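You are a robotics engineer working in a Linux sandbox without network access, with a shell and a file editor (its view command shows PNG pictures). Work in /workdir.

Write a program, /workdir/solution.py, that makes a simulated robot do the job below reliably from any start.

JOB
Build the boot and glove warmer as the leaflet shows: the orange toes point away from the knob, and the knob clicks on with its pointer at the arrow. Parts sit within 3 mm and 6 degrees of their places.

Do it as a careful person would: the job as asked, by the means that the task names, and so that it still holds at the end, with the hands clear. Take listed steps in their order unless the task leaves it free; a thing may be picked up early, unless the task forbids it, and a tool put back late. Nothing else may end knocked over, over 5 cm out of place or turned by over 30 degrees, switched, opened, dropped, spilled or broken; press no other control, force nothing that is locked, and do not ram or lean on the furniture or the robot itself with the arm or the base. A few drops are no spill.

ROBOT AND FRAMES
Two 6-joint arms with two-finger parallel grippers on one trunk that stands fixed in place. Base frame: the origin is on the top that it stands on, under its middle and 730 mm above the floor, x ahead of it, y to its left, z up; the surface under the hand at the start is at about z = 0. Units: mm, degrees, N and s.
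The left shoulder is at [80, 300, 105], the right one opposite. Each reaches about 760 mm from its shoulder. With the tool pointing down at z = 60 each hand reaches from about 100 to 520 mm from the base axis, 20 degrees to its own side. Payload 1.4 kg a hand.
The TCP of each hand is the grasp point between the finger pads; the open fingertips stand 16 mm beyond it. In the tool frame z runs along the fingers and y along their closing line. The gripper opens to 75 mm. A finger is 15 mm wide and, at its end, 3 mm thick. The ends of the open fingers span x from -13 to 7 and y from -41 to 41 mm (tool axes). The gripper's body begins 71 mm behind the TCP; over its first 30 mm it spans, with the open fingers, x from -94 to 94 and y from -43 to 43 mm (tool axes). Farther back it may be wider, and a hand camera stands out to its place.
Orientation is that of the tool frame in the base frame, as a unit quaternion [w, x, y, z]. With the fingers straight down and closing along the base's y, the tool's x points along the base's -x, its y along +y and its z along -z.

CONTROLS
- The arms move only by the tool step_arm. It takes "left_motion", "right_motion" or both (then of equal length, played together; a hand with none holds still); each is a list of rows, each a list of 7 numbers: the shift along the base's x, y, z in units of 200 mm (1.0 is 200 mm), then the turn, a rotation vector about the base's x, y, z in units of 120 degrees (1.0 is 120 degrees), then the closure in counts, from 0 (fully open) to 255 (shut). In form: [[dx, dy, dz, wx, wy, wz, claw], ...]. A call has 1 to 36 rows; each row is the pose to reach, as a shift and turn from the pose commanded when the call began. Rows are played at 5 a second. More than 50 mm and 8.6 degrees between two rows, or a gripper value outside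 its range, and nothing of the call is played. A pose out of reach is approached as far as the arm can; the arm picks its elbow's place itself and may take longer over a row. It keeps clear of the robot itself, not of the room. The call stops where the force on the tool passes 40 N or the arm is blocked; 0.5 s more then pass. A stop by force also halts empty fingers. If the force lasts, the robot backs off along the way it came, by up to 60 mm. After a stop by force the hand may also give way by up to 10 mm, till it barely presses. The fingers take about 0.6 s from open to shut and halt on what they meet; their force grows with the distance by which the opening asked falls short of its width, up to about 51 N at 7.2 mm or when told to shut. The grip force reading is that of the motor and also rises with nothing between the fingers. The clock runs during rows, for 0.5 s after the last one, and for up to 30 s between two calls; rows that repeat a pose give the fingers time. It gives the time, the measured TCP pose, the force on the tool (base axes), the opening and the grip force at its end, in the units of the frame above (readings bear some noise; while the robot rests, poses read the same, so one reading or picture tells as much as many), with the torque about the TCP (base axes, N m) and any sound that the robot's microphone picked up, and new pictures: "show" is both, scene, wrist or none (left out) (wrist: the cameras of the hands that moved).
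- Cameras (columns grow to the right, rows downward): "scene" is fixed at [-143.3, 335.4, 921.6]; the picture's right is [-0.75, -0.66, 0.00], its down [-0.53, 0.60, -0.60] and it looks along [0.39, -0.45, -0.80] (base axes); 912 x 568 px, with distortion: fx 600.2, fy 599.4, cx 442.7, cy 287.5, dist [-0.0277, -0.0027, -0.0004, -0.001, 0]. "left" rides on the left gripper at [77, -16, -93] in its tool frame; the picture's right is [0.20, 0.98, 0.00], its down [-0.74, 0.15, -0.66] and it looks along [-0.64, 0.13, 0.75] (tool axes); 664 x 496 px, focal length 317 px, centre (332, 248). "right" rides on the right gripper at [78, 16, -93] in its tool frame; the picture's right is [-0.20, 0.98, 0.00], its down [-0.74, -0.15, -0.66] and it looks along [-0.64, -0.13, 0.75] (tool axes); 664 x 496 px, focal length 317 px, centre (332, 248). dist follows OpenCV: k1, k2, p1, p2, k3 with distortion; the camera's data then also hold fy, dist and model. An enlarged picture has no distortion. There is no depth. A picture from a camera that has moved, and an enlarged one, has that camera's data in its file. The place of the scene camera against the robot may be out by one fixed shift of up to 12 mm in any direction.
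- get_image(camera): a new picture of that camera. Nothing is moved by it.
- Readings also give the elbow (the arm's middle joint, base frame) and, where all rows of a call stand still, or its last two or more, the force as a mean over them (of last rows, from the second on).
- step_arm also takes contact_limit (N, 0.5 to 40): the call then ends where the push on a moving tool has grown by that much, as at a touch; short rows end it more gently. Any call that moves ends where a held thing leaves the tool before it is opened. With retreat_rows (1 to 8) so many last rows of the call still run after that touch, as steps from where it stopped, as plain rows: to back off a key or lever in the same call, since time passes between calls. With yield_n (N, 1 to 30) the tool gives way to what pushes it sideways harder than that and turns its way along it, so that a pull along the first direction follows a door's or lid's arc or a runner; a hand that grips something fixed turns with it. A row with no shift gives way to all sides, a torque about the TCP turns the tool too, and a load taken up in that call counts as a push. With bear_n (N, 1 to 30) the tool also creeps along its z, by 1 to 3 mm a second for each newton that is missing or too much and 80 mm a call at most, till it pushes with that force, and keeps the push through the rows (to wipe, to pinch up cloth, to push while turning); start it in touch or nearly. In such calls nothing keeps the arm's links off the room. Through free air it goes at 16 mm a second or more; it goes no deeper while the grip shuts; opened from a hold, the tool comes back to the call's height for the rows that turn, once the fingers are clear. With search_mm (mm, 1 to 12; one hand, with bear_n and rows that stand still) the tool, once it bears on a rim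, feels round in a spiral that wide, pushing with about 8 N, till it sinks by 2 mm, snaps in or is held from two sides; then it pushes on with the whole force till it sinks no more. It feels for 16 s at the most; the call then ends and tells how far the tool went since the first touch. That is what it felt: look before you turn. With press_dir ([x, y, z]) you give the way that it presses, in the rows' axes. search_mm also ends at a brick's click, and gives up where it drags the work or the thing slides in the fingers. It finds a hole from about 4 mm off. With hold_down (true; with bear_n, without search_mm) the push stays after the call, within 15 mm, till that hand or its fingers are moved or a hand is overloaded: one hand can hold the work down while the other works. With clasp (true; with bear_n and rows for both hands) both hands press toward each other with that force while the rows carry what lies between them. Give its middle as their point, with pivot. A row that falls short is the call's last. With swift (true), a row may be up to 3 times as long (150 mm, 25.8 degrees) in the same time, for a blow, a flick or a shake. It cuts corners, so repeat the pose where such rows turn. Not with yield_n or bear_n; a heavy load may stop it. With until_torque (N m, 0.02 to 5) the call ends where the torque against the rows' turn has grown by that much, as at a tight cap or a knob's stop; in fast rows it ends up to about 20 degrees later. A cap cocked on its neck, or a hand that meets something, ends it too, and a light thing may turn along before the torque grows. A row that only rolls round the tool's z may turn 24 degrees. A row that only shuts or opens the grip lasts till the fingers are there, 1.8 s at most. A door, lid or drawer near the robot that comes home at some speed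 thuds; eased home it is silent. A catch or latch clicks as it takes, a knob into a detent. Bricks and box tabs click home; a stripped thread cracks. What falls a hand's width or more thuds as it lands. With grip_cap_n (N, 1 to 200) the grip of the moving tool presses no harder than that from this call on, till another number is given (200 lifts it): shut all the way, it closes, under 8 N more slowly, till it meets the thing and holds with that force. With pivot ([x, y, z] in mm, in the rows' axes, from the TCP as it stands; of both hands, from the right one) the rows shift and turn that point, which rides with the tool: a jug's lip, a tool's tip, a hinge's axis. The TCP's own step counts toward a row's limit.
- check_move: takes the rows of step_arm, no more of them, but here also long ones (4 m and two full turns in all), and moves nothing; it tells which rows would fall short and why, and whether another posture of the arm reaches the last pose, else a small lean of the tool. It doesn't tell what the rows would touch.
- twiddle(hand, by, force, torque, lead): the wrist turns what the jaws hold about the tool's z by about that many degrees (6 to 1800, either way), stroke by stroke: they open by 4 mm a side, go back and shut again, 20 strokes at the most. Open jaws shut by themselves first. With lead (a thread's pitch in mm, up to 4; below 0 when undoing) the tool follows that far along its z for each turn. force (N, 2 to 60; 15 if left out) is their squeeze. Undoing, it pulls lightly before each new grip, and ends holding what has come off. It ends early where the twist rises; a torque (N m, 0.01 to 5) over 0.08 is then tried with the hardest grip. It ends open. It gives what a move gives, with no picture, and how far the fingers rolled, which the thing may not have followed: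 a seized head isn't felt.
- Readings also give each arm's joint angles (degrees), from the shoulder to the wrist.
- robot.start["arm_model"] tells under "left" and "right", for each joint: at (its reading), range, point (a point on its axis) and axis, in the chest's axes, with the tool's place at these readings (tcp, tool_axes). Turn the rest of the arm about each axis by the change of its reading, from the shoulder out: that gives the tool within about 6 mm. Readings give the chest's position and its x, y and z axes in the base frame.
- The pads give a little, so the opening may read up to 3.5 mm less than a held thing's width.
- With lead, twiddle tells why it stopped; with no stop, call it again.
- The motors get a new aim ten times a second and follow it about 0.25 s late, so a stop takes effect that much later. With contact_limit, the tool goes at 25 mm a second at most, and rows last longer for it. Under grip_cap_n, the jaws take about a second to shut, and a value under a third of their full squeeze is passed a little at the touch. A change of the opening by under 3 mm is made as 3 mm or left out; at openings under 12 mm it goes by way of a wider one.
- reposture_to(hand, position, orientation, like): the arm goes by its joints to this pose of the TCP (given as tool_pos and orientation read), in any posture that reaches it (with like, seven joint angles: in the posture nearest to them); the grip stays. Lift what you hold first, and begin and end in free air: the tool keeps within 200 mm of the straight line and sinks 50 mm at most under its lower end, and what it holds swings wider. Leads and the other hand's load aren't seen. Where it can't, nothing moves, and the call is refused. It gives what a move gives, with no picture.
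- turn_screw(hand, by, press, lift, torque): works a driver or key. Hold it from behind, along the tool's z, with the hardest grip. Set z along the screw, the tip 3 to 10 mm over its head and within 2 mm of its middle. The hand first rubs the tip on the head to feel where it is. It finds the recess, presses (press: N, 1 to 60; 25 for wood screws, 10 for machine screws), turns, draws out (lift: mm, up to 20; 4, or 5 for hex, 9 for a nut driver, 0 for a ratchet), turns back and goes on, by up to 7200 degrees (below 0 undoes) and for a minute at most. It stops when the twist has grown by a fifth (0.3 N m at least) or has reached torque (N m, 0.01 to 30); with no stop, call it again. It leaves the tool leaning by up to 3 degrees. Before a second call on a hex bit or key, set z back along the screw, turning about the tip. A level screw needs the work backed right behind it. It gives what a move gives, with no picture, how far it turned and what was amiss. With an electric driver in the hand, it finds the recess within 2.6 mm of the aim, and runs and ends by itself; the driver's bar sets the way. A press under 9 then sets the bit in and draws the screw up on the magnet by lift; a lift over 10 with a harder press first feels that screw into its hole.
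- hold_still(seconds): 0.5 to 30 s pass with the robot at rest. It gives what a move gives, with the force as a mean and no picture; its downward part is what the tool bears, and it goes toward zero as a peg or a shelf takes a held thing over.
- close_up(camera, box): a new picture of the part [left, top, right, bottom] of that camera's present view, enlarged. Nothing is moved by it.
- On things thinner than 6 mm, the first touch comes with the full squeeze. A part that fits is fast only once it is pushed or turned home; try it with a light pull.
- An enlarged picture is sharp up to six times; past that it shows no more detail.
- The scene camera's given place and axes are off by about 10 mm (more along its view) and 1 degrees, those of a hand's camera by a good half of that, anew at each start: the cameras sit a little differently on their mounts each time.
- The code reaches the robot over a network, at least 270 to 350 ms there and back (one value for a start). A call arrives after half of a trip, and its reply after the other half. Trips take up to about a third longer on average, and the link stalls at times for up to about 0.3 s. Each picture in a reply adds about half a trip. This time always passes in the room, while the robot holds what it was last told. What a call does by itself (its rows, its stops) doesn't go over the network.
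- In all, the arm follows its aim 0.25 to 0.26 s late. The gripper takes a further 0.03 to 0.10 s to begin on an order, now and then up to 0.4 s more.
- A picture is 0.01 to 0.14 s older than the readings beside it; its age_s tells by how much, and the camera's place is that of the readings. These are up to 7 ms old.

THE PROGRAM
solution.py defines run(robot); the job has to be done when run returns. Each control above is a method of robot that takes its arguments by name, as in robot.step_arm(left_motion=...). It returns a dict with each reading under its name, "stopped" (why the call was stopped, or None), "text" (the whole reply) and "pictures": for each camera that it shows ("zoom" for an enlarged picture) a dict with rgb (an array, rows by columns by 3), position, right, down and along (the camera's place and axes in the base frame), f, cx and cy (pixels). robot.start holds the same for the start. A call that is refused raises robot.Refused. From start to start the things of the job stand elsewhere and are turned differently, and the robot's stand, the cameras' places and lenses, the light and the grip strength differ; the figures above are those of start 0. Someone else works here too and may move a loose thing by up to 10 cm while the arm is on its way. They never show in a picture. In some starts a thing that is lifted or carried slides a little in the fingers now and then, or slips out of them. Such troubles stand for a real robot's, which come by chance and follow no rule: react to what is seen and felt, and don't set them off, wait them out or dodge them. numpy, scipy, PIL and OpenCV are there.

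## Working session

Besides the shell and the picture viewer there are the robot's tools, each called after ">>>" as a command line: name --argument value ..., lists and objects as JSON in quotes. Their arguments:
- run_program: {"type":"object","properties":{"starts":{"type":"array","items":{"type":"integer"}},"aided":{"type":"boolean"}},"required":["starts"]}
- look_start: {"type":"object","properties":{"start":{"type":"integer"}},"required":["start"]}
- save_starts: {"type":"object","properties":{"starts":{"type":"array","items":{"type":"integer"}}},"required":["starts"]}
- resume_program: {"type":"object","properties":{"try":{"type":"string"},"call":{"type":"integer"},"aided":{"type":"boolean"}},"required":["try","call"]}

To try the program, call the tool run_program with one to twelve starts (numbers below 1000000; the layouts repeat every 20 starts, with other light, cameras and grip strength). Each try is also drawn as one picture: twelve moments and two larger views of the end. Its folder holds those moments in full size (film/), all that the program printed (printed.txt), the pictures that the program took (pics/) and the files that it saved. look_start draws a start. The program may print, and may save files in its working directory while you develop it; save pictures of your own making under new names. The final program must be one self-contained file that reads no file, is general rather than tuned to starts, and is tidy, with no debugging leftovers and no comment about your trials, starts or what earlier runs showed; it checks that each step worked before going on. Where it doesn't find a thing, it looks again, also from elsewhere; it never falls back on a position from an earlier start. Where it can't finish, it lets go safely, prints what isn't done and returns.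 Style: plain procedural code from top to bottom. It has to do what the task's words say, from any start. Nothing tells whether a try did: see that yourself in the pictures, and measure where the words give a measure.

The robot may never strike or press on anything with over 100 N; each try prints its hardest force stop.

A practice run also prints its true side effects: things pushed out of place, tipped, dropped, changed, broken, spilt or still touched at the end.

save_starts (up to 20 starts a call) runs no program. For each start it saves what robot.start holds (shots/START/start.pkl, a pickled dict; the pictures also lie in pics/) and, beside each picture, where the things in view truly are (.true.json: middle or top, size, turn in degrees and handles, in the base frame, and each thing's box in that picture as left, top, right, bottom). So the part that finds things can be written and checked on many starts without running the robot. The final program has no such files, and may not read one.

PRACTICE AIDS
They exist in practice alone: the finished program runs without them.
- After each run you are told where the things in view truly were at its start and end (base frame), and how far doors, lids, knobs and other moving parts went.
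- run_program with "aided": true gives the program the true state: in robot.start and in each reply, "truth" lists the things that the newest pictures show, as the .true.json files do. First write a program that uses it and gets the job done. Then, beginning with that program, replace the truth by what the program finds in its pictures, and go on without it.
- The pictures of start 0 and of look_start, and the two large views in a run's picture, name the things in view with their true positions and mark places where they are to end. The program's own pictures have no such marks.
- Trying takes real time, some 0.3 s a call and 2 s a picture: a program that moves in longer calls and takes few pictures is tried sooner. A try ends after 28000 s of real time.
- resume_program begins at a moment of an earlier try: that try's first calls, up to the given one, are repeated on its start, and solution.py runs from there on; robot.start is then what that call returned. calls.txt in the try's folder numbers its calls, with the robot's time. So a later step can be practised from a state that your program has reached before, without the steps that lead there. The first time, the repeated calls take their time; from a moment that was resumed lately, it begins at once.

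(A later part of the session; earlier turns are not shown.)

```bash
cd /workdir && wc -l src/* dev/* && cat build.sh
```

```text
   233 src/a_geom.py
   195 src/b_models.py
   348 src/c_vision.py
   268 src/d_detect.py
   301 src/e_motion.py
   364 src/f_task.py
   167 src/z_debug.py
    48 dev/ba.py
    32 dev/e1.py
    26 dev/e2.py
    18 dev/e3.py
    16 dev/e4.py
    37 dev/e7.py
    47 dev/e8.py
     7 dev/ed.py
    20 dev/exp_common.py
    43 dev/kin.py
  1709 dev/lib.py
    96 dev/off.py
    71 dev/vis0.py
     1 dev/zoom.py
  4047 total
#!/bin/bash
# ./build.sh            final program;   ./build.sh dbg [extra.py ...]   with tracing and overrides
cd /workdir
if [ "$1" = dbg ]; then shift; cat src/[a-f]_*.py src/z_debug.py "$@" > solution.py; else cat src/[a-f]_*.py > solution.py; fi
cat src/[a-f]_*.py > dev/lib.py
python3 -m py_compile solution.py
```

```bash
cd /workdir && cat src/f_task.py
```

```text
# ---------------------------------------------------------------- choosing how to hold a part
# A hold is the tool's pose in the part's frame. For each kind of part, in the leaflet's order: its holds
# with their widths, the turns that leave it the same, how deep it goes onto its seats, those seats in the
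# base's frame, and the pushes that are tried to get it home.

def grips(frame, width, sides, tilts, back=0.0, rise=0.0):
    """Holds across the frame's y, from these sides and at these tilts, with the TCP so far short of its origin."""
    leaning = shift(0, 0, rise * np.cos(np.radians(tilts))) @ rot_y(-np.array(tilts))
    holds = frame @ rot_z(np.array(sides))[:, None] @ leaning @ TOOL_DOWN @ shift(0, 0, -back)
    return [(hold, width) for hold in holds.reshape(-1, 4, 4)]


def part_facts(holds, turns, depth, seats, pushes=(10, 16)):
    holds, widths = map(np.array, zip(*holds))
    return SimpleNamespace(holds=holds, widths=widths, turns=rot_z(np.array(turns)), depth=depth, seats=seats, pushes=pushes)


def seats_at(places, height):
    return [shift(x, y, height) for x, y in places]


AROUND, TILTS = np.arange(0, 360, 15), np.r_[-180:-48:12, -48:72:6, 72:180:12]
PARTS = {
    'filter': part_facts(grips(shift(0, 0, 61), 12, [90], np.r_[-36:70:6])
                         + grips(shift(0, 0, 55), 30, [0], [-108, -90, -72, -60, -54, -48, 48, 54, 60, 72, 90, 108], 13),
                         [0, 180], 40, [shift(SLOT_X, 0, 20)], (16, 22, 28, 30)),
    'knob': part_facts(grips(shift(0, 0, 9), 30, AROUND, TILTS, 8, 3), [0], 11.5,
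                       [shift(SHAFT_X, 0, DECK) @ rot_z(180)], (16, 22, 28, 30)),
    'short tube': part_facts(grips(shift(0, 0, 50), 42, [0], TILTS), AROUND, 18, seats_at(FRONT_SEATS + REAR_SEATS, DECK)),
    'glove nozzle': part_facts(grips(shift(0, 0, 20), 42, [0], TILTS), AROUND, 18, seats_at(FRONT_SEATS, DECK + 70)),
    'long tube': part_facts(grips(shift(0, 0, 72), 42, [0], TILTS), AROUND, 18, seats_at(REAR_SEATS, DECK + 70)),
    'boot nozzle': part_facts(grips(shift(0, 0, 36), 42, [0, 180], TILTS)
                              + grips(shift(0, 0, 28) @ rot_x(90), 56, [0, 180], np.r_[-180:180:15], -1),
                              [0], 18, seats_at(REAR_SEATS, DECK + 170)),
}
HOVER = 18


def opening_for(width):
    return min(width + 22, 75)


def station_costs(job, hand, kind, places, holds, widths, scene, margin=3, sink=0):
    """For each place of a part and each hold, the cost of working there and the best pose of the tool.

    To push, the arm must be free to aim so many mm lower without meeting its own post.
    """
    part = PARTS[kind]
    tools = np.array(places)[:, None, None] @ part.turns[:, None] @ holds
    costs = np.full(tools.shape[:3], np.inf)
    for width in set(widths):
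        chosen = (abs(tools[..., 2, 1]) < 0.14) & (tools[..., 2, 2] < -0.3) & (widths == width)
        stops, balls = shift(0, 0, [[0], [part.depth + HOVER]]) @ tools[chosen], hand_balls(hand, opening_for(width))
        costs[chosen] = stop_costs(job, hand, stops, balls, scene, margin)
        if sink:
            posts = SimpleNamespace(bodies=[(POSTS, np.eye(4))], fields=[])
            costs[chosen] += np.minimum(stop_costs(job, hand, shift(0, 0, -sink) @ stops[:1], balls, posts, 0) / 2, 12)
    costs += 0.02 * lean(tools @ TOOL_DOWN) + (25 if sink else 5) * np.maximum(tools[..., 2, 0], 0)
    return costs.min(1), np.take_along_axis(tools, costs.argmin(1)[:, None, :, None, None], 1)[:, 0]


def seat_costs(job, hand, kind, holds, widths, scene, margin=3):
    seats = thing_pose(job.state, job.base) @ np.array(job.seats[kind])
    return station_costs(job, hand, kind, seats, holds, widths, scene, margin, 0.6 * PARTS[kind].pushes[-1])


def free_places(job, kind, lying):
    """A choice of poses in which a part could be stood, or also laid, on the table."""
    form, scene, places = SHAPES[kind], surroundings(job, 'left', parked=True), []
    for stance in [np.eye(4)] + STANCES[kind][1:2] * lying:
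        x, y = job.random.uniform((90, -480), (440, 480), (900, 2)).T
        reach = np.linalg.norm(apply(stance, form.points)[:, :2], axis=1).max()
        free = room_around(scene, np.c_[x, y, np.full(len(x), 10)], False) > reach + 22
        turn, roll = job.random.uniform(0, 360, (2, len(x)))
        poses = shift(x, y, 0) @ rot_z(turn) @ stance @ rot_z(roll * form.round)
        places += list(poses[free][:60 if headless(kind, stance) else 400])
    return np.array(places)


def costs_to_go(job, kind, places):
    """What it costs to bring the part home, if need be by way of these places: from each hold, and from each place."""
    part, there, from_hold = PARTS[kind], {}, {}
    for hand in SIDE:
        scene = surroundings(job, hand, parked=True)
        there[hand] = station_costs(job, hand, kind, places, part.holds, part.widths, scene)[0]
        from_hold[hand] = seat_costs(job, hand, kind, part.holds, part.widths, scene)[0].min(0)
    for _ in range(4):
        from_place = np.min([(there[hand] + from_hold[hand]).min(1) for hand in SIDE], axis=0) + 10
        from_hold = {hand: np.minimum(from_hold[hand], (there[hand] + from_place[:, None]).min(0)) for hand in SIDE}
    return from_hold, from_place


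def choose_pick(job, kind):
    """The thing, hand, hold and width that lead to a seat most easily."""
    part, options = PARTS[kind], []
    things = [thing for thing in job.things if thing.kind == kind]
    fallen = any(thing.stance[2, 2] < 0.9 for thing in things)
    ahead = {hand: seat_costs(job, hand, kind, part.holds, part.widths, surroundings(job, hand, parked=True))[0].min(0)
             for hand in SIDE}
    for margin, enough in ((3, 28), (3, np.inf), (0, np.inf)):
        for hand in SIDE:
            for thing in things:
                place, scene = thing_pose(job.state, thing), surroundings(job, hand, thing, parked=True)
                costs, tools = station_costs(job, hand, kind, [place], part.holds, part.widths, scene, margin)
                costs = costs[0] + ahead[hand] + 5 * thing.failures + job.random.uniform(0, 2 * thing.failures, len(part.holds))
                best = costs.argmin()
                options.append((costs[best], thing, hand, inverse(place) @ tools[0, best], part.widths[best]))
        cost, *choice = min(options, key=lambda option: option[0])
        if cost < enough:
            return choice
        ahead = costs_to_go(job, kind, free_places(job, kind, fallen))[0]
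    raise Trouble(f'no hand can take a {kind}')


def choose_goal(job):
    """Where the held part goes: the number of a seat and its pose there, or else None and a pose on the table."""
    held, scene = job.held, surroundings(job, job.held.hand, parked=True)
    hold = inverse(held.pose)[None], np.array([held.width])
    costs, tools = seat_costs(job, held.hand, held.kind, *hold, scene, 0.5)
    if costs.min() < 50 and held.failures < 2:
        return costs.argmin(), tools[costs.argmin(), 0] @ held.pose
    places = free_places(job, held.kind, held.fallen)
    costs, tools = station_costs(job, held.hand, held.kind, places, *hold, scene, 0.5)
    costs = costs[:, 0] + np.minimum(costs_to_go(job, held.kind, places)[1], 400)
    if costs.min() == np.inf:
        raise Trouble(f'there is no place to put the {held.kind}')
    return None, tools[costs.argmin(), 0] @ held.pose


# ---------------------------------------------------------------- handling a part

def standoff(job, hand, kind, place, tool):
    """A height over a grip at which the fingers clear the part, or as near to that as the arm can."""
    least = PARTS[kind].depth + HOVER
    heights = np.linspace(least, max(least, apply(place, SHAPES[kind].points)[:, 2].max() - tool[2, 3] + 36), 8)
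    within = joint_room(joints_for(job.state, hand, shift(0, 0, heights) @ tool)) > 2
    return heights[within].max(initial=least)


def draw_back(job, hand, kind, place, width):
    """Open the fingers and lift them clear of the part at this place."""
    job.held, job.opening[hand], job.gripping[hand] = None, opening_for(width), False
    stay(job, hand, 3)
    tool = hand_pose(job, hand)
    slide(job, hand, shift(0, 0, standoff(job, hand, kind, place, tool)) @ tool, 15)


def pick(job, thing, hand, hold, width):
    """Take a thing, unless it is no longer where it was or the fingers don't close on it as they should."""
    kind, planned = thing.kind, thing_pose(job.state, thing)
    height = standoff(job, hand, kind, planned, planned @ hold)
    thing.failures += 1
    job.opening[hand], job.gripping[hand] = opening_for(width), False
    travel(job, hand, joints_for(job.state, hand, shift(0, 0, height) @ planned @ hold))
    for height in (height - 18, 0):
        seen = look(job, hand).seen
        if thing not in seen or max(gap(planned, thing_pose(job.state, thing))) > 12:
            thing.unsure |= thing not in seen
            return
        reach(job, hand, shift(0, 0, height) @ thing_pose(job.state, thing) @ hold, 1.5, 15)
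    look(job, hand)
    place = thing_pose(job.state, thing)
    slip = to_twist(inverse(hand_pose(job, hand)) @ place @ hold) * (1, 0, 1, 0, 1, 0)
    job.gripping[hand] = True
    if not -4.5 < stay(job, hand, 5)[hand + '_grip_width'] - width < 2:
        draw_back(job, hand, kind, place, width)
        return
    job.held = SimpleNamespace(kind=kind, hand=hand, width=width, pose=from_twist(slip) @ inverse(hold),
                               unslipped=inverse(hold), seen=False, fallen=thing.stance[2, 2] < 0.9, failures=0)
    job.opening[hand] = width
    if thing.extras:
        thing.kind, thing.stance, thing.extras, thing.unsure = 'rest', np.eye(4), [], False
    elif thing in job.things:
        job.things.remove(thing)
    slide(job, hand, shift(0, 0, PARTS[kind].depth + HOVER) @ hand_pose(job, hand), 12)
    look(job, hand)


def bring(job, goal, within, step=10):
    """Move the held part in a straight line to this pose."""
    reach(job, job.held.hand, goal @ inverse(job.held.pose), within, step, job.held.pose[:3, 3])


def carry(job, goal):
    travel(job, job.held.hand, joints_for(job.state, job.held.hand, goal @ inverse(job.held.pose)))
    look(job, job.held.hand)


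def press(job, force, rows, **options):
    """Push the held part straight down."""
    stay(job, job.held.hand, rows, bear_n=force, press_dir=[0, 0, -1], **options)


def set_down(job, goal):
    """Put the held part on the table, to be taken again in another way."""
    held = job.held
    carry(job, shift(0, 0, PARTS[held.kind].depth + HOVER) @ goal)
    bring(job, shift(0, 0, 8) @ goal, 1.5)
    look(job, held.hand)
    bring(job, shift(0, 0, 2) @ goal, 1.5, 4)
    press(job, 2, 6)
    place = held_pose(job)
    stance = np.eye(4) if goal[2, 2] > 0.9 else STANCES[held.kind][1]
    turn = heading(place) if goal[2, 2] > 0.9 else heading(place @ rot_y(-90)) + 180 * (stance[0, 2] < 0)
    x, y, _ = place[:3, 3] - apply(rot_z(turn), stance[:3, 3])
    thing = add_thing(job, held.kind, x, y, turn, stance, (3, 3, 3))
    thing.unsure = False
    job.things.append(thing)
    draw_back(job, held.hand, held.kind, place, held.width)
    look(job, held.hand)


def twisted(kind, error):
    return abs(heading(error)) if len(PARTS[kind].turns) <= 2 else 0


def push_home(job, seat):
    """Line the held part up over its seat, given in the base's frame, and push it on. Returns whether it is home."""
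    held, part = job.held, PARTS[job.held.kind]

    def above(height):
        return thing_pose(job.state, job.base) @ shift(0, 0, height) @ seat

    def error():
        return inverse(above(0)) @ held_pose(job)

    def height():
        return error()[2, 3]

    planned = above(0)
    carry(job, above(part.depth + HOVER))
    for _ in range(4):
        if job.base.unsure or gap(planned, above(0))[0] > 12 or not held.seen:
            return False
        bring(job, above(part.depth + 7), 1.2)
        look(job, held.hand)
        bring(job, above(part.depth + 3), 0.8, 3)
        job.heard = ''
        press(job, 8, 9)
        if height() > part.depth - 3:
            press(job, 12, 5, search_mm=3)
        for force in part.pushes:
            home = 'snap' in job.heard if held.kind == 'knob' else height() < (0 if held.kind == 'filter' else 1.5)
            if not home and height() < part.depth - 3:
                press(job, force, 8)
        press(job, 1, 10)
        look(job, held.hand)
        if height() < 3 and (held.kind != 'knob' or 'snap' in job.heard):
            if twisted(held.kind, error()) > 2.5:
                slide(job, held.hand, held_pose(job) @ rot_z(-heading(error())) @ inverse(held.pose))
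            return True
        slide(job, held.hand, shift(0, 0, part.depth + 10 - height()) @ hand_pose(job, held.hand), 6)
        look(job, held.hand)
    return False


def check_seat(job, kind, seat, view):
    """See that a part is on its seat, from this view or else from others. If it isn't, its seat is open again."""
    for _ in range(3):
        error = measure_seated(job, view, kind, seat) if view else None
        if error is not None and error[2, 3] < 3 and lean(error) < 5 and twisted(kind, error) < 5:
            return
        view = look_at(job, apply(thing_pose(job.state, job.base) @ seat, SHAPES[kind].middle))
    job.base.extras = [body for body in job.base.extras if body[1] is not seat]
    job.done.remove(kind)
    job.seats[kind].append(seat)
    place = thing_pose(job.state, job.base) @ seat
    job.lost = place[:2, 3]
    if error is not None:
        place = place @ error
        job.things.append(add_thing(job, kind, *place[:2, 3], heading(place), shift(0, 0, place[2, 3]), (2, 2, 3)))
    raise Trouble(f'the {kind} is not on its seat')


# ---------------------------------------------------------------- the job

SURVEY = np.array([[-14.0, -43, 111, 82, 107, -88], [14, -25, 119, 40, 25, 106], [19, -21, 116, 66, 33, 101],
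                   [-64, -8, 97, 55, 51, 99], [-89, -40, 113, 82, 67, 105], [-130, -29, 101, 81, 57, 112]])


def study_survey(job, views):
    """Calibrate on these views and find in them as many of the things as they show."""
    for hand in SIDE:
        own = [view for view in views if view.hand == hand]
        for view in own:
            calibrate_on_fingers(job, view)
        job.charts[hand] = colour_chart(table_colour(job, own))
    for _ in range(2):
        job.bare[:] = False
        for view in views:
            study(job, view)


def survey(job):
    """Look over the whole table with both hands, from high above everything on it."""
    views = []
    for hand in SIDE:
        x, y, _ = tool_pose(hand, job.q[hand])[:3, 3]
        raised = shift(x, y, 200) @ rot_z(SIDE[hand] * job.q[hand][0]) @ rot_y(-22) @ TOOL_DOWN
        follow(job, hand, [solve_joints(hand, raised)])
        for q in SURVEY:
            follow(job, hand, [q])
            views.append(take_view(job, hand))
    study_survey(job, views)
    find_all(job)
    job.base = next(thing for thing in job.things if thing.kind == 'base')


def advance(job, kind):
    """Take the next step with a part of this kind."""
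    find_all(job)
    held = job.held
    if held is None:
        pick(job, *choose_pick(job, kind))
        return
    number, goal = choose_goal(job)
    seat = inverse(thing_pose(job.state, job.base)) @ goal
    if number is None:
        set_down(job, goal)
    elif push_home(job, seat):
        del job.seats[kind][number]
        job.done.append(kind)
        job.base.extras.append((SHAPES[kind], seat))
        draw_back(job, held.hand, kind, goal, held.width)
        check_seat(job, kind, seat, look(job, held.hand))
    else:
        held.failures += 1


def install(job, kind):
    """Fill all the seats for one kind of part."""
    troubles = 0
    for _ in range(12 + 6 * len(job.seats[kind])):
        try:
            advance(job, kind)
        except Trouble as trouble:
            print(f'{kind}: {trouble}')
            troubles += 1
        if not job.seats[kind]:
            return
        if troubles > 8:
            break
    raise Failure(f'a {kind} could not be fitted')


def new_job(robot):
    job = SimpleNamespace(robot=robot, state=np.tile(ARM_MEAN, 2), spread=np.diag(np.tile(ARM_SPREAD, 2) ** 2),
                          things=[], base=None, held=None, done=[], charts={}, bare=np.zeros(MAP_CELLS, bool),
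                          play={hand: np.zeros(6) for hand in SIDE}, opening=dict.fromkeys(SIDE, 75.0),
                          gripping=dict.fromkeys(SIDE, False), seats={kind: list(part.seats) for kind, part in PARTS.items()},
                          refused={hand: np.zeros((0, 6)) for hand in SIDE}, lost=None, heard='',
                          random=np.random.default_rng(0))
    note_reply(job, robot.start)
    return job


def run(robot):
    job = new_job(robot)
    survey(job)
    for kind in PARTS:
        if job.seats[kind]:
            install(job, kind)
    for hand in SIDE:
        travel(job, hand, PARKED)
```

```bash
cd /workdir && cat src/a_geom.py src/b_models.py
```

```text
"""Build the boot and glove warmer in the order of its leaflet.

The hand cameras survey the table and are calibrated on the fingers and on the things they see.
Each part is then measured where it stands, gripped, measured again in the hand, lined up over
its seat, pushed home and checked. Units are mm, degrees and N; poses are 4 x 4 matrices, and
most functions of poses and joint angles also take arrays of them.
"""
from types import SimpleNamespace

import cv2
import numpy as np
from scipy.linalg import block_diag
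from scipy.sparse.csgraph import dijkstra
from scipy.spatial import cKDTree
from scipy.spatial.transform import Rotation


class Trouble(Exception):
    """A step did not work, but may be tried again."""


class Failure(Exception):
    """The job can't be finished."""


# ---------------------------------------------------------------- poses

def rotation(axis, angle):
    c, s = np.cos(np.radians(angle)), np.sin(np.radians(angle))
    i, j = (axis + 1) % 3, (axis + 2) % 3
    T = np.zeros(np.shape(angle) + (4, 4))
    T[..., axis, axis] = T[..., 3, 3] = 1
    T[..., i, i], T[..., i, j], T[..., j, i], T[..., j, j] = c, -s, s, c
    return T


def rot_x(angle):
    return rotation(0, angle)


def rot_y(angle):
    return rotation(1, angle)


def rot_z(angle):
    return rotation(2, angle)


def shift(x, y, z):
    T = np.zeros(np.broadcast(x, y, z).shape + (4, 4)) + np.eye(4)
    T[..., 0, 3], T[..., 1, 3], T[..., 2, 3] = x, y, z
    return T


def pose(axes, position):
    T = np.eye(4)
    T[:3, :3], T[:3, 3] = axes, position
    return T


def inverse(T):
    return np.linalg.inv(T)


def apply(T, points):
    if np.ndim(points) == 1:
        return T[..., :3, :3] @ points + T[..., :3, 3]
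    return np.asarray(points) @ T[..., :3, :3].swapaxes(-1, -2) + T[..., None, :3, 3]


def from_twist(twist):
    """Pose from six numbers: a shift and a rotation vector."""
    T = shift(twist[..., 0], twist[..., 1], twist[..., 2])
    T[..., :3, :3] = Rotation.from_rotvec(twist[..., 3:], degrees=True).as_matrix()
    return T


def to_twist(T):
    return np.concatenate([T[..., :3, 3], Rotation.from_matrix(T[..., :3, :3]).as_rotvec(degrees=True)], axis=-1)


def gap(A, B):
    """Distance and angle between two poses."""
    cosine = (np.sum(A[..., :3, :3] * B[..., :3, :3], axis=(-1, -2)) - 1) / 2
    return np.linalg.norm(A[..., :3, 3] - B[..., :3, 3], axis=-1), np.degrees(np.arccos(np.clip(cosine, -1, 1)))


def heading(T):
    return np.degrees(np.arctan2(T[1, 0], T[0, 0]))


def lean(T):
    return np.degrees(np.arccos(np.clip(T[..., 2, 2], -1, 1)))


# ---------------------------------------------------------------- the arms

SIDE = {'left': -1.0, 'right': 1.0}
OTHER = {'left': 'right', 'right': 'left'}
JOINT_LOW = np.array([-148.0, -88, 2, -88, 2, -118])
JOINT_HIGH = np.array([173.0, 118, 149, 88, 178, 118])
TOOL_DOWN = rot_y(180)
UPPER_ARM, FOREARM, WRIST = 264.0, (245.0, 60.0), 74.0
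TOOL_OFFSET = np.array([44.0, 0, 166.3])


def arm_origin(hand):
    return np.array([60.0, -300 * SIDE[hand], 104.9])


def link_poses(hand, q):
    """Frames of the six links and of the tool."""
    s, q = SIDE[hand], np.moveaxis(q, -1, 0)
    frames = [shift(*arm_origin(hand)) @ rot_z(s * q[0])]
    for step in (shift(20, 0, 0) @ rot_y(q[1]),
                 shift(0, 0, UPPER_ARM) @ rot_y(q[2] - 90),
                 shift(FOREARM[0], 0, FOREARM[1]) @ rot_y(q[3] - 90),
                 shift(0, 0, -WRIST) @ rot_x(s * (90 - q[4])),
                 rot_z(-s * q[5]),
                 TOOL_DOWN @ shift(*TOOL_OFFSET)):
        frames.append(frames[-1] @ step)
    return frames


def tool_pose(hand, q):
    return link_poses(hand, q)[-1]


def solve_joints(hand, T):
    """Elbow-up joint angles for a tool pose, with NaN among them if it is too far away."""
    s = SIDE[hand]
    wrist = apply(T, -TOOL_OFFSET) - arm_origin(hand)
    yaw = np.arctan2(wrist[..., 1], wrist[..., 0])
    M = rot_z(-np.degrees(yaw)) @ T @ TOOL_DOWN
    pitch = np.arctan2(M[..., 0, 2], M[..., 2, 2])
    side = np.arcsin(-np.clip(M[..., 1, 2], -1, 1))
    roll = np.arctan2(M[..., 1, 0], M[..., 1, 1])
    x = np.hypot(wrist[..., 0], wrist[..., 1]) - 20 + WRIST * np.sin(pitch)
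    z = wrist[..., 2] + WRIST * np.cos(pitch)
    a, b, d = UPPER_ARM, np.hypot(*FOREARM), np.hypot(x, z)
    d = np.where((d > 20) & (d < a + b - 3), d, np.nan)
    shoulder = np.arctan2(x, z) - np.arccos((a * a + d * d - b * b) / (2 * a * d))
    elbow = np.arccos((d * d - a * a - b * b) / (2 * a * b)) + np.arctan2(FOREARM[1], FOREARM[0])
    return np.degrees(np.stack([s * yaw, shoulder, elbow, pitch - shoulder - elbow + np.pi,
                                np.pi / 2 - s * side, -s * roll], axis=-1))


def gravity_torques(q):
    """Torques of the arm's own weight about its joints, in N m."""
    upper, fore, wrist = np.moveaxis(np.radians(np.cumsum(q[..., 1:4], axis=-1) - (0, 90, 180)), -1, 0)
    loads = np.stack([8.2 * np.sin(upper), 4.8 * np.cos(fore - 0.26), -1.5 * np.sin(wrist)], axis=-1)
    return loads @ np.array([[0, 1, 0, 0, 0, 0], [0, 1, 1, 0, 0, 0], [0, 1, 1, 1, 0, 0]])


def sensitivity(model, state, used):
    """Change of the model's pose, as a twist, with each of the used entries of the state."""
    A = np.zeros((6, len(state)))
    A[:, used] = to_twist(inverse(model(state)) @ model(state + 0.01 * np.eye(len(state))[used])).T / 0.01
    return A


def read_joints(reply, hand):
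    """Joint angles, refined by the finer reading of the tool's pose."""
    w, x, y, z = reply[hand + '_orientation']
    q = np.delete(np.array(reply[hand + '_joint angles'], float), 2)
    miss = to_twist(inverse(tool_pose(hand, q)) @ pose(Rotation.from_quat([x, y, z, w]).as_matrix(), reply[hand + '_tool_pos']))
    A = sensitivity(lambda angles: tool_pose(hand, angles), q, np.arange(6))
    return q + np.linalg.solve(A.T @ A + np.eye(6), A.T @ miss)


def camera_mount(hand):
    s = SIDE[hand]
    axes = np.array([[-0.2035 * s, 0.979, 0], [-0.7385, -0.1535 * s, -0.6565], [-0.643, -0.1335 * s, 0.754]])
    return pose(Rotation.from_matrix(axes.T).as_matrix(), (77.0, 16.0 * s, -93.0))


# ---------------------------------------------------------------- calibration
# One state vector holds five groups of six numbers for each arm: the joints' offsets, scale errors
# and sag under load, and the errors in the mounts of the arm and of its camera. After them come
# the place and heading of each thing on the table.

MOUNT = {hand: camera_mount(hand) for hand in SIDE}
ARM_STATE = {'left': slice(0, 30), 'right': slice(30, 60)}
ARM_MEAN = np.ravel([[0] * 6, [0] * 6, [0, 0.2, 0.03, 0.45, 0, 0], [0, 0, 0, 0, -0.3, 0], [0] * 6])
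ARM_SPREAD = np.ravel([[0.8, 0.8, 0.8, 2, 2, 4], [0.5] * 6, [0.01, 0.2, 0.1, 0.4, 0.01, 0.01],
                       [9, 6, 4, 0.3, 0.5, 0.01], [4, 4, 8, 0.6, 0.6, 0.6]])
JOINT_PLAY = np.array([0.12, 0.08, 0.08, 0.15, 0.15, 0.15])


def joint_errors(state, hand, q):
    arm = state[..., ARM_STATE[hand]]
    return arm[..., :6] + arm[..., 6:12] * (q - (0, 0, 90, 0, 90, 0)) / 100 + arm[..., 12:18] * gravity_torques(q)


def arm_error(state, hand):
    origin = arm_origin(hand)
    return shift(*origin) @ from_twist(state[..., ARM_STATE[hand]][..., 18:24]) @ shift(*-origin)


def true_links(state, hand, q):
    """Where the links and the tool truly are at these joint readings."""
    error = arm_error(state, hand)
    return [error @ T for T in link_poses(hand, q + joint_errors(state, hand, q))]


def true_tool(state, hand, q):
    return true_links(state, hand, q)[-1]


def true_mount(state, hand):
    return MOUNT[hand] @ from_twist(state[..., ARM_STATE[hand]][..., 24:])


def true_camera(state, hand, q):
    return true_tool(state, hand, q) @ true_mount(state, hand)


def joints_for(state, hand, T):
    """Joint readings at which the tool truly has the pose T."""
    q = solve_joints(hand, inverse(arm_error(state, hand)) @ T)
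    return q - joint_errors(state, hand, q - joint_errors(state, hand, q))


def joint_room(q):
    """Degrees left to the nearest joint limit."""
    return np.nan_to_num(np.minimum(q - JOINT_LOW, JOINT_HIGH - q).min(-1), nan=-99)


def thing_pose(state, thing):
    x, y, turn = np.moveaxis(state[..., thing.slot], -1, 0)
    return shift(x, y, 0) @ rot_z(turn) @ thing.stance


# ---------------------------------------------------------------- shapes of the parts
# A shape is a list of convex pieces and a table of marks: edges drawn on its faces. A row of that
# table holds a point, the edge's direction, the face's normal and the edge's sign: 1 if the mark
# is darker than its surroundings, -1 if it is lighter.

def directions(around, levels):
    return np.array([[np.cos(up) * np.cos(a), np.cos(up) * np.sin(a), np.sin(up)]
                     for up in np.linspace(-np.pi / 2, np.pi / 2, levels + 2)[1:-1]
                     for a in np.arange(around) * 2 * np.pi / around] + [[0, 0, 1], [0, 0, -1]])


FACETS = directions(16, 7)


def piece(points, distinct=False):
    """Convex hull of the points. A distinct piece stands out even from the rest of its shape."""
    points = np.asarray(points, float)
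    centre = (points.min(0) + points.max(0)) / 2
    return SimpleNamespace(points=points, reach=(points @ FACETS.T).max(0), centre=centre,
                           radius=np.linalg.norm(points - centre, axis=1).max(), distinct=distinct)


def turned(profile, x=0.0, y=0.0, distinct=False):
    """Convex solid of revolution from (radius, height) pairs."""
    angles = np.arange(64) * np.pi / 32
    return piece(np.vstack([np.c_[x + r * np.cos(angles), y + r * np.sin(angles), np.full(64, z)]
                            for r, z in profile]), distinct)


def rounded(corners, radius):
    """Convex hull of equal balls."""
    return piece((np.array(corners, float)[:, None] + radius * FACETS).reshape(-1, 3))


def block(low, high, radius=0.0):
    corners = [(x, y, z) for x in (low[0] + radius, high[0] - radius)
               for y in (low[1] + radius, high[1] - radius) for z in (low[2] + radius, high[2] - radius)]
    return rounded(corners, radius) if radius else piece(corners)


def mark(corners, sign, spacing=3.0):
    """Edges of a flat polygon whose corners run anticlockwise, seen from outside."""
    corners = np.array(corners, float)
    normal = np.cross(corners[1] - corners[0], corners[2] - corners[1])
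    rows = []
    for a, b in zip(corners, np.roll(corners, -1, 0)):
        length = np.linalg.norm(b - a)
        count = max(1, int(length / spacing))
        for k in range(count):
            rows.append([*(a + (b - a) * (k + 1) / (count + 1)), *(b - a) / length,
                         *normal / np.linalg.norm(normal), sign])
    return np.array(rows)


def bar(x0, x1, half_width, z, sign, turn=0.0, origin=(0, 0, 0)):
    corners = [(x0, -half_width, z), (x1, -half_width, z), (x1, half_width, z), (x0, half_width, z)]
    return mark(apply(shift(*origin) @ rot_z(turn), corners), sign)


def grille(x, y, z, spokes):
    """The eight openings in a spigot; without the spokes if their heading isn't known."""
    rows = []
    for k in range(8):
        for angle in (15, 30):
            T = shift(x, y, z) @ rot_z(45 * k + angle)
            rows.append([*apply(T, (13.3, 0, 0)), *T[:3, 1], 0, 0, 1, 1])
        T = shift(x, y, z) @ rot_z(45 * k)
        for r in (6.5, 11.0) if spokes else ():
            rows += [[*apply(T, (r, 1.15 * s, 0)), *T[:3, 0] * s, 0, 0, 1, 1] for s in (1, -1)]
    return np.array(rows)


def spigot(z, x=0.0, y=0.0, distinct=False):
    return turned([(16.95, z), (16.95, z + 16.1), (15.15, z + 17.9)], x, y, distinct)


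def shape(pieces, marks=(), **facts):
    points = np.vstack([p.points for p in pieces])
    return SimpleNamespace(pieces=pieces, points=points, marks=np.vstack([np.zeros((0, 10)), *marks]), low=points.min(0),
                           high=points.max(0), middle=(points.min(0) + points.max(0)) / 2, **facts)


def tube_shape(length, colour):
    body = turned([(20.4, 0), (21, 0.6), (21, length - 0.6), (20.4, length)])
    return shape([body, spigot(length)], [grille(0, 0, length + 18, False)], colours=[colour], round=True)


def boot_shape():
    outline = [(-17, 24), (18, 24), (48, 44), (48, 52), (-17, 52)]
    body = rounded([(x, y, z) for x, z in outline for y in (-17, 17)], 4)
    vents = [bar(x - 1.5, x + 1.5, 13, 56, 1) for x in (2, 10, 18, 26, 34)]
    return shape([turned([(20.4, 0), (21, 0.6), (21, 20)]), body], vents, colours=['orange'], round=False)


def filter_shape():
    mesh = [mark([(6 * s, -30 * s, 5), (6 * s, 30 * s, 5), (6 * s, 30 * s, 41), (6 * s, -30 * s, 41)], 1)
            for s in (1, -1)]
    return shape([block((-6, -35, 0), (6, 35, 46), 1), block((-6, -15, 45), (6, 15, 62), 1.5)], mesh,
                 colours=['pale', 'black', 'brown'], round=False)


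FRONT_SEATS = [(-36.0, 97.0), (-36.0, -97.0)]
REAR_SEATS = [(42.0, 55.0), (42.0, -55.0)]
SLOT_X, SHAFT_X, DECK, REST_FLOOR = -4.0, -46.0, 60.0, 5.0


def base_shape():
    seats = FRONT_SEATS + REAR_SEATS
    marks = [grille(x, y, DECK + 17.9, True) for x, y in seats] + [bar(SLOT_X - 6.5, SLOT_X + 6.5, 35.5, DECK, 1)]
    marks += [bar(17.7, 22.3, 0.8, DECK + 0.35, -1, 30 * k, (-44, 0, 0)) for k in range(-4, 5)]
    marks.append(mark([(-60, 0, DECK + 0.35), (-68.3, 4.3, DECK + 0.35), (-68.3, -4.3, DECK + 0.35)], -1, 2.5))
    marks += [mark([(-75.2, y + 1.65, 15.7), (-75.2, y - 1.65, 15.7), (-75.2, y - 1.65, 48.1), (-75.2, y + 1.65, 48.1)], 1, 20)
              for k in range(7) for y in (73.5 + 7 * k, -73.5 - 7 * k)]
    pieces = [block((-74.9, -129.8, 3.8), (74.8, 129.8, DECK), 6)] + [spigot(DECK, x, y, True) for x, y in seats]
    pieces.append(turned([(3, DECK), (3, DECK + 10), (1.8, DECK + 11.2)], SHAFT_X, 0, True))
    return shape(pieces, marks, colours=['blue'], round=False)


SHAPES = {
    'base': base_shape(),
    'filter': filter_shape(),
    'rest': shape([block((-22, -44, 0), (22, 44, 18), 1)], colours=['brown'], round=False),
    'knob': shape([turned([(15, 0), (15, 8), (14.2, 17), (13.5, 18)])], colours=['pale'], round=True),
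    'short tube': tube_shape(70, 'black'),
    'long tube': tube_shape(100, 'pale'),
    'glove nozzle': shape([turned([(20.4, 0), (21, 0.6), (21, 28), (18.5, 44), (14, 59), (12.5, 62.5), (10, 64)])],
                          colours=['yellow'], round=True),
    'boot nozzle': boot_shape(),
}


def resting(kind, turns):
    """Poses of a part that lies on the table, turned in these ways, with its middle over the origin."""
    form = SHAPES[kind]
    return [shift(*-apply(T, form.middle)[:2], -apply(T, form.points)[:, 2].min()) @ T for T in turns]


# The ways in which each thing may rest: as it is laid out, then as it may be after a fall.
STANCES = {
    'base': [np.eye(4)],
    'filter': [shift(0, 0, REST_FLOOR)] + resting('filter', rot_y([90, 0])),
    'knob': resting('knob', rot_y([0, 93, 180])),
    'short tube': resting('short tube', rot_y([0, 90, 180])),
    'glove nozzle': resting('glove nozzle', rot_y([0, 90, 103])),
    'long tube': resting('long tube', rot_y([0, 90, 180])),
    'boot nozzle': [np.eye(4)] + resting('boot nozzle', [*rot_y([-90, 180, 54]), *rot_x([90, -90])]),
}

# A finger's outer front edge and inner back edge as (x, distance from the pad, z) in the tool frame.
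FINGER_FRONT = [(6.9, 2.6, 15.6), (6.8, 5, 3.1), (6.9, 7.4, -11.1), (7.2, 10.4, -19.2), (7.1, 16.7, -33.9), (7.1, 19.6, -41)]
FINGER_BACK = [(6.2, 0.1, 15.5), (-3.9, 0.1, 15.4), (-15.4, 0.1, 3), (-20.6, 0.4, -2.8), (-42.4, 1.8, -27)]
FINGER_PIECES = [
    [(7, 0, 16), (7, 3, 16), (-4, 0, 16), (-4, 3, 16), (7, 0, -11), (7, 7.5, -11), (-28, 0, -11), (-28, 6, -11)],
    [(7, 0, -11), (7, 7.5, -11), (-28, 0, -11), (-28, 6, -11), (9, 0, -41), (9, 20, -41), (-56, 0, -41), (-56, 15, -41)],
    [(9, 0, -41), (9, 20, -41), (-56, 0, -41), (-56, 15, -41), (14, 0, -66), (14, 22, -66), (-78, 0, -66), (-78, 22, -66)]]


def hand_shape(opening):
    pieces = [piece([(x, s * (opening / 2 + y), z) for x, y, z in corners])
              for corners in FINGER_PIECES for s in (1, -1)]
    return shape(pieces + [block((-94, -58, -100), (10, 58, -62))], colours=['black', 'pale', 'blue'])


def finger_edges(opening):
    """Outline of the fingers as the hand's own camera sees it: points, directions and signs."""
    rows = []
    for s in (1, -1):
        line = np.array([(x, s * (opening / 2 + y), z) for x, y, z in FINGER_FRONT[::-1] + FINGER_BACK])[::s]
        for a, b in zip(line, line[1:]):
            length = np.linalg.norm(b - a)
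            count = max(1, int(length / 1.5))
            rows += [[*(a + (b - a) * (k + 0.5) / count), *(b - a) / length, 1] for k in range(count)]
    return np.array(rows)


def rod(a, b, radius):
    return piece((np.array([a, b], float)[:, None] + radius * directions(8, 3)).reshape(-1, 3))


POLE = ((-5.0, 0.0, 90.0), (-130.0, 0.0, 560.0))
STAND = shape([turned([(48, 0), (48, 45), (35, 110)]), rod(*POLE, 28)]
              + [turned([(45, 0), (45, 70)], 60, y) for y in (300, -300)]
              + [block((22, y - 102, 0), (98, y + 102, 8)) for y in (300, -300)], colours=['black', 'pale', 'blue'])


def arm_shape(f, with_hand):
    """Generous shape of an arm with the link frames f."""
    pieces = [rod(f[0][:3, 3] - (0, 0, 30), f[1][:3, 3], 48), rod(f[1][:3, 3], f[2][:3, 3], 42)]
    if with_hand:
        pieces += [rod(f[2][:3, 3], f[3][:3, 3], 68), rod(f[3][:3, 3], apply(f[6], (-44, 0, -90)), 75),
                   rod(*apply(f[6], [(-20, 0, -20), (-44, 0, -80)]), 65),
                   rod(*apply(f[6], [(77, 0, -93), (0, 0, -105)]), 35)]
    return shape(pieces, colours=['black', 'pale', 'blue'])
```

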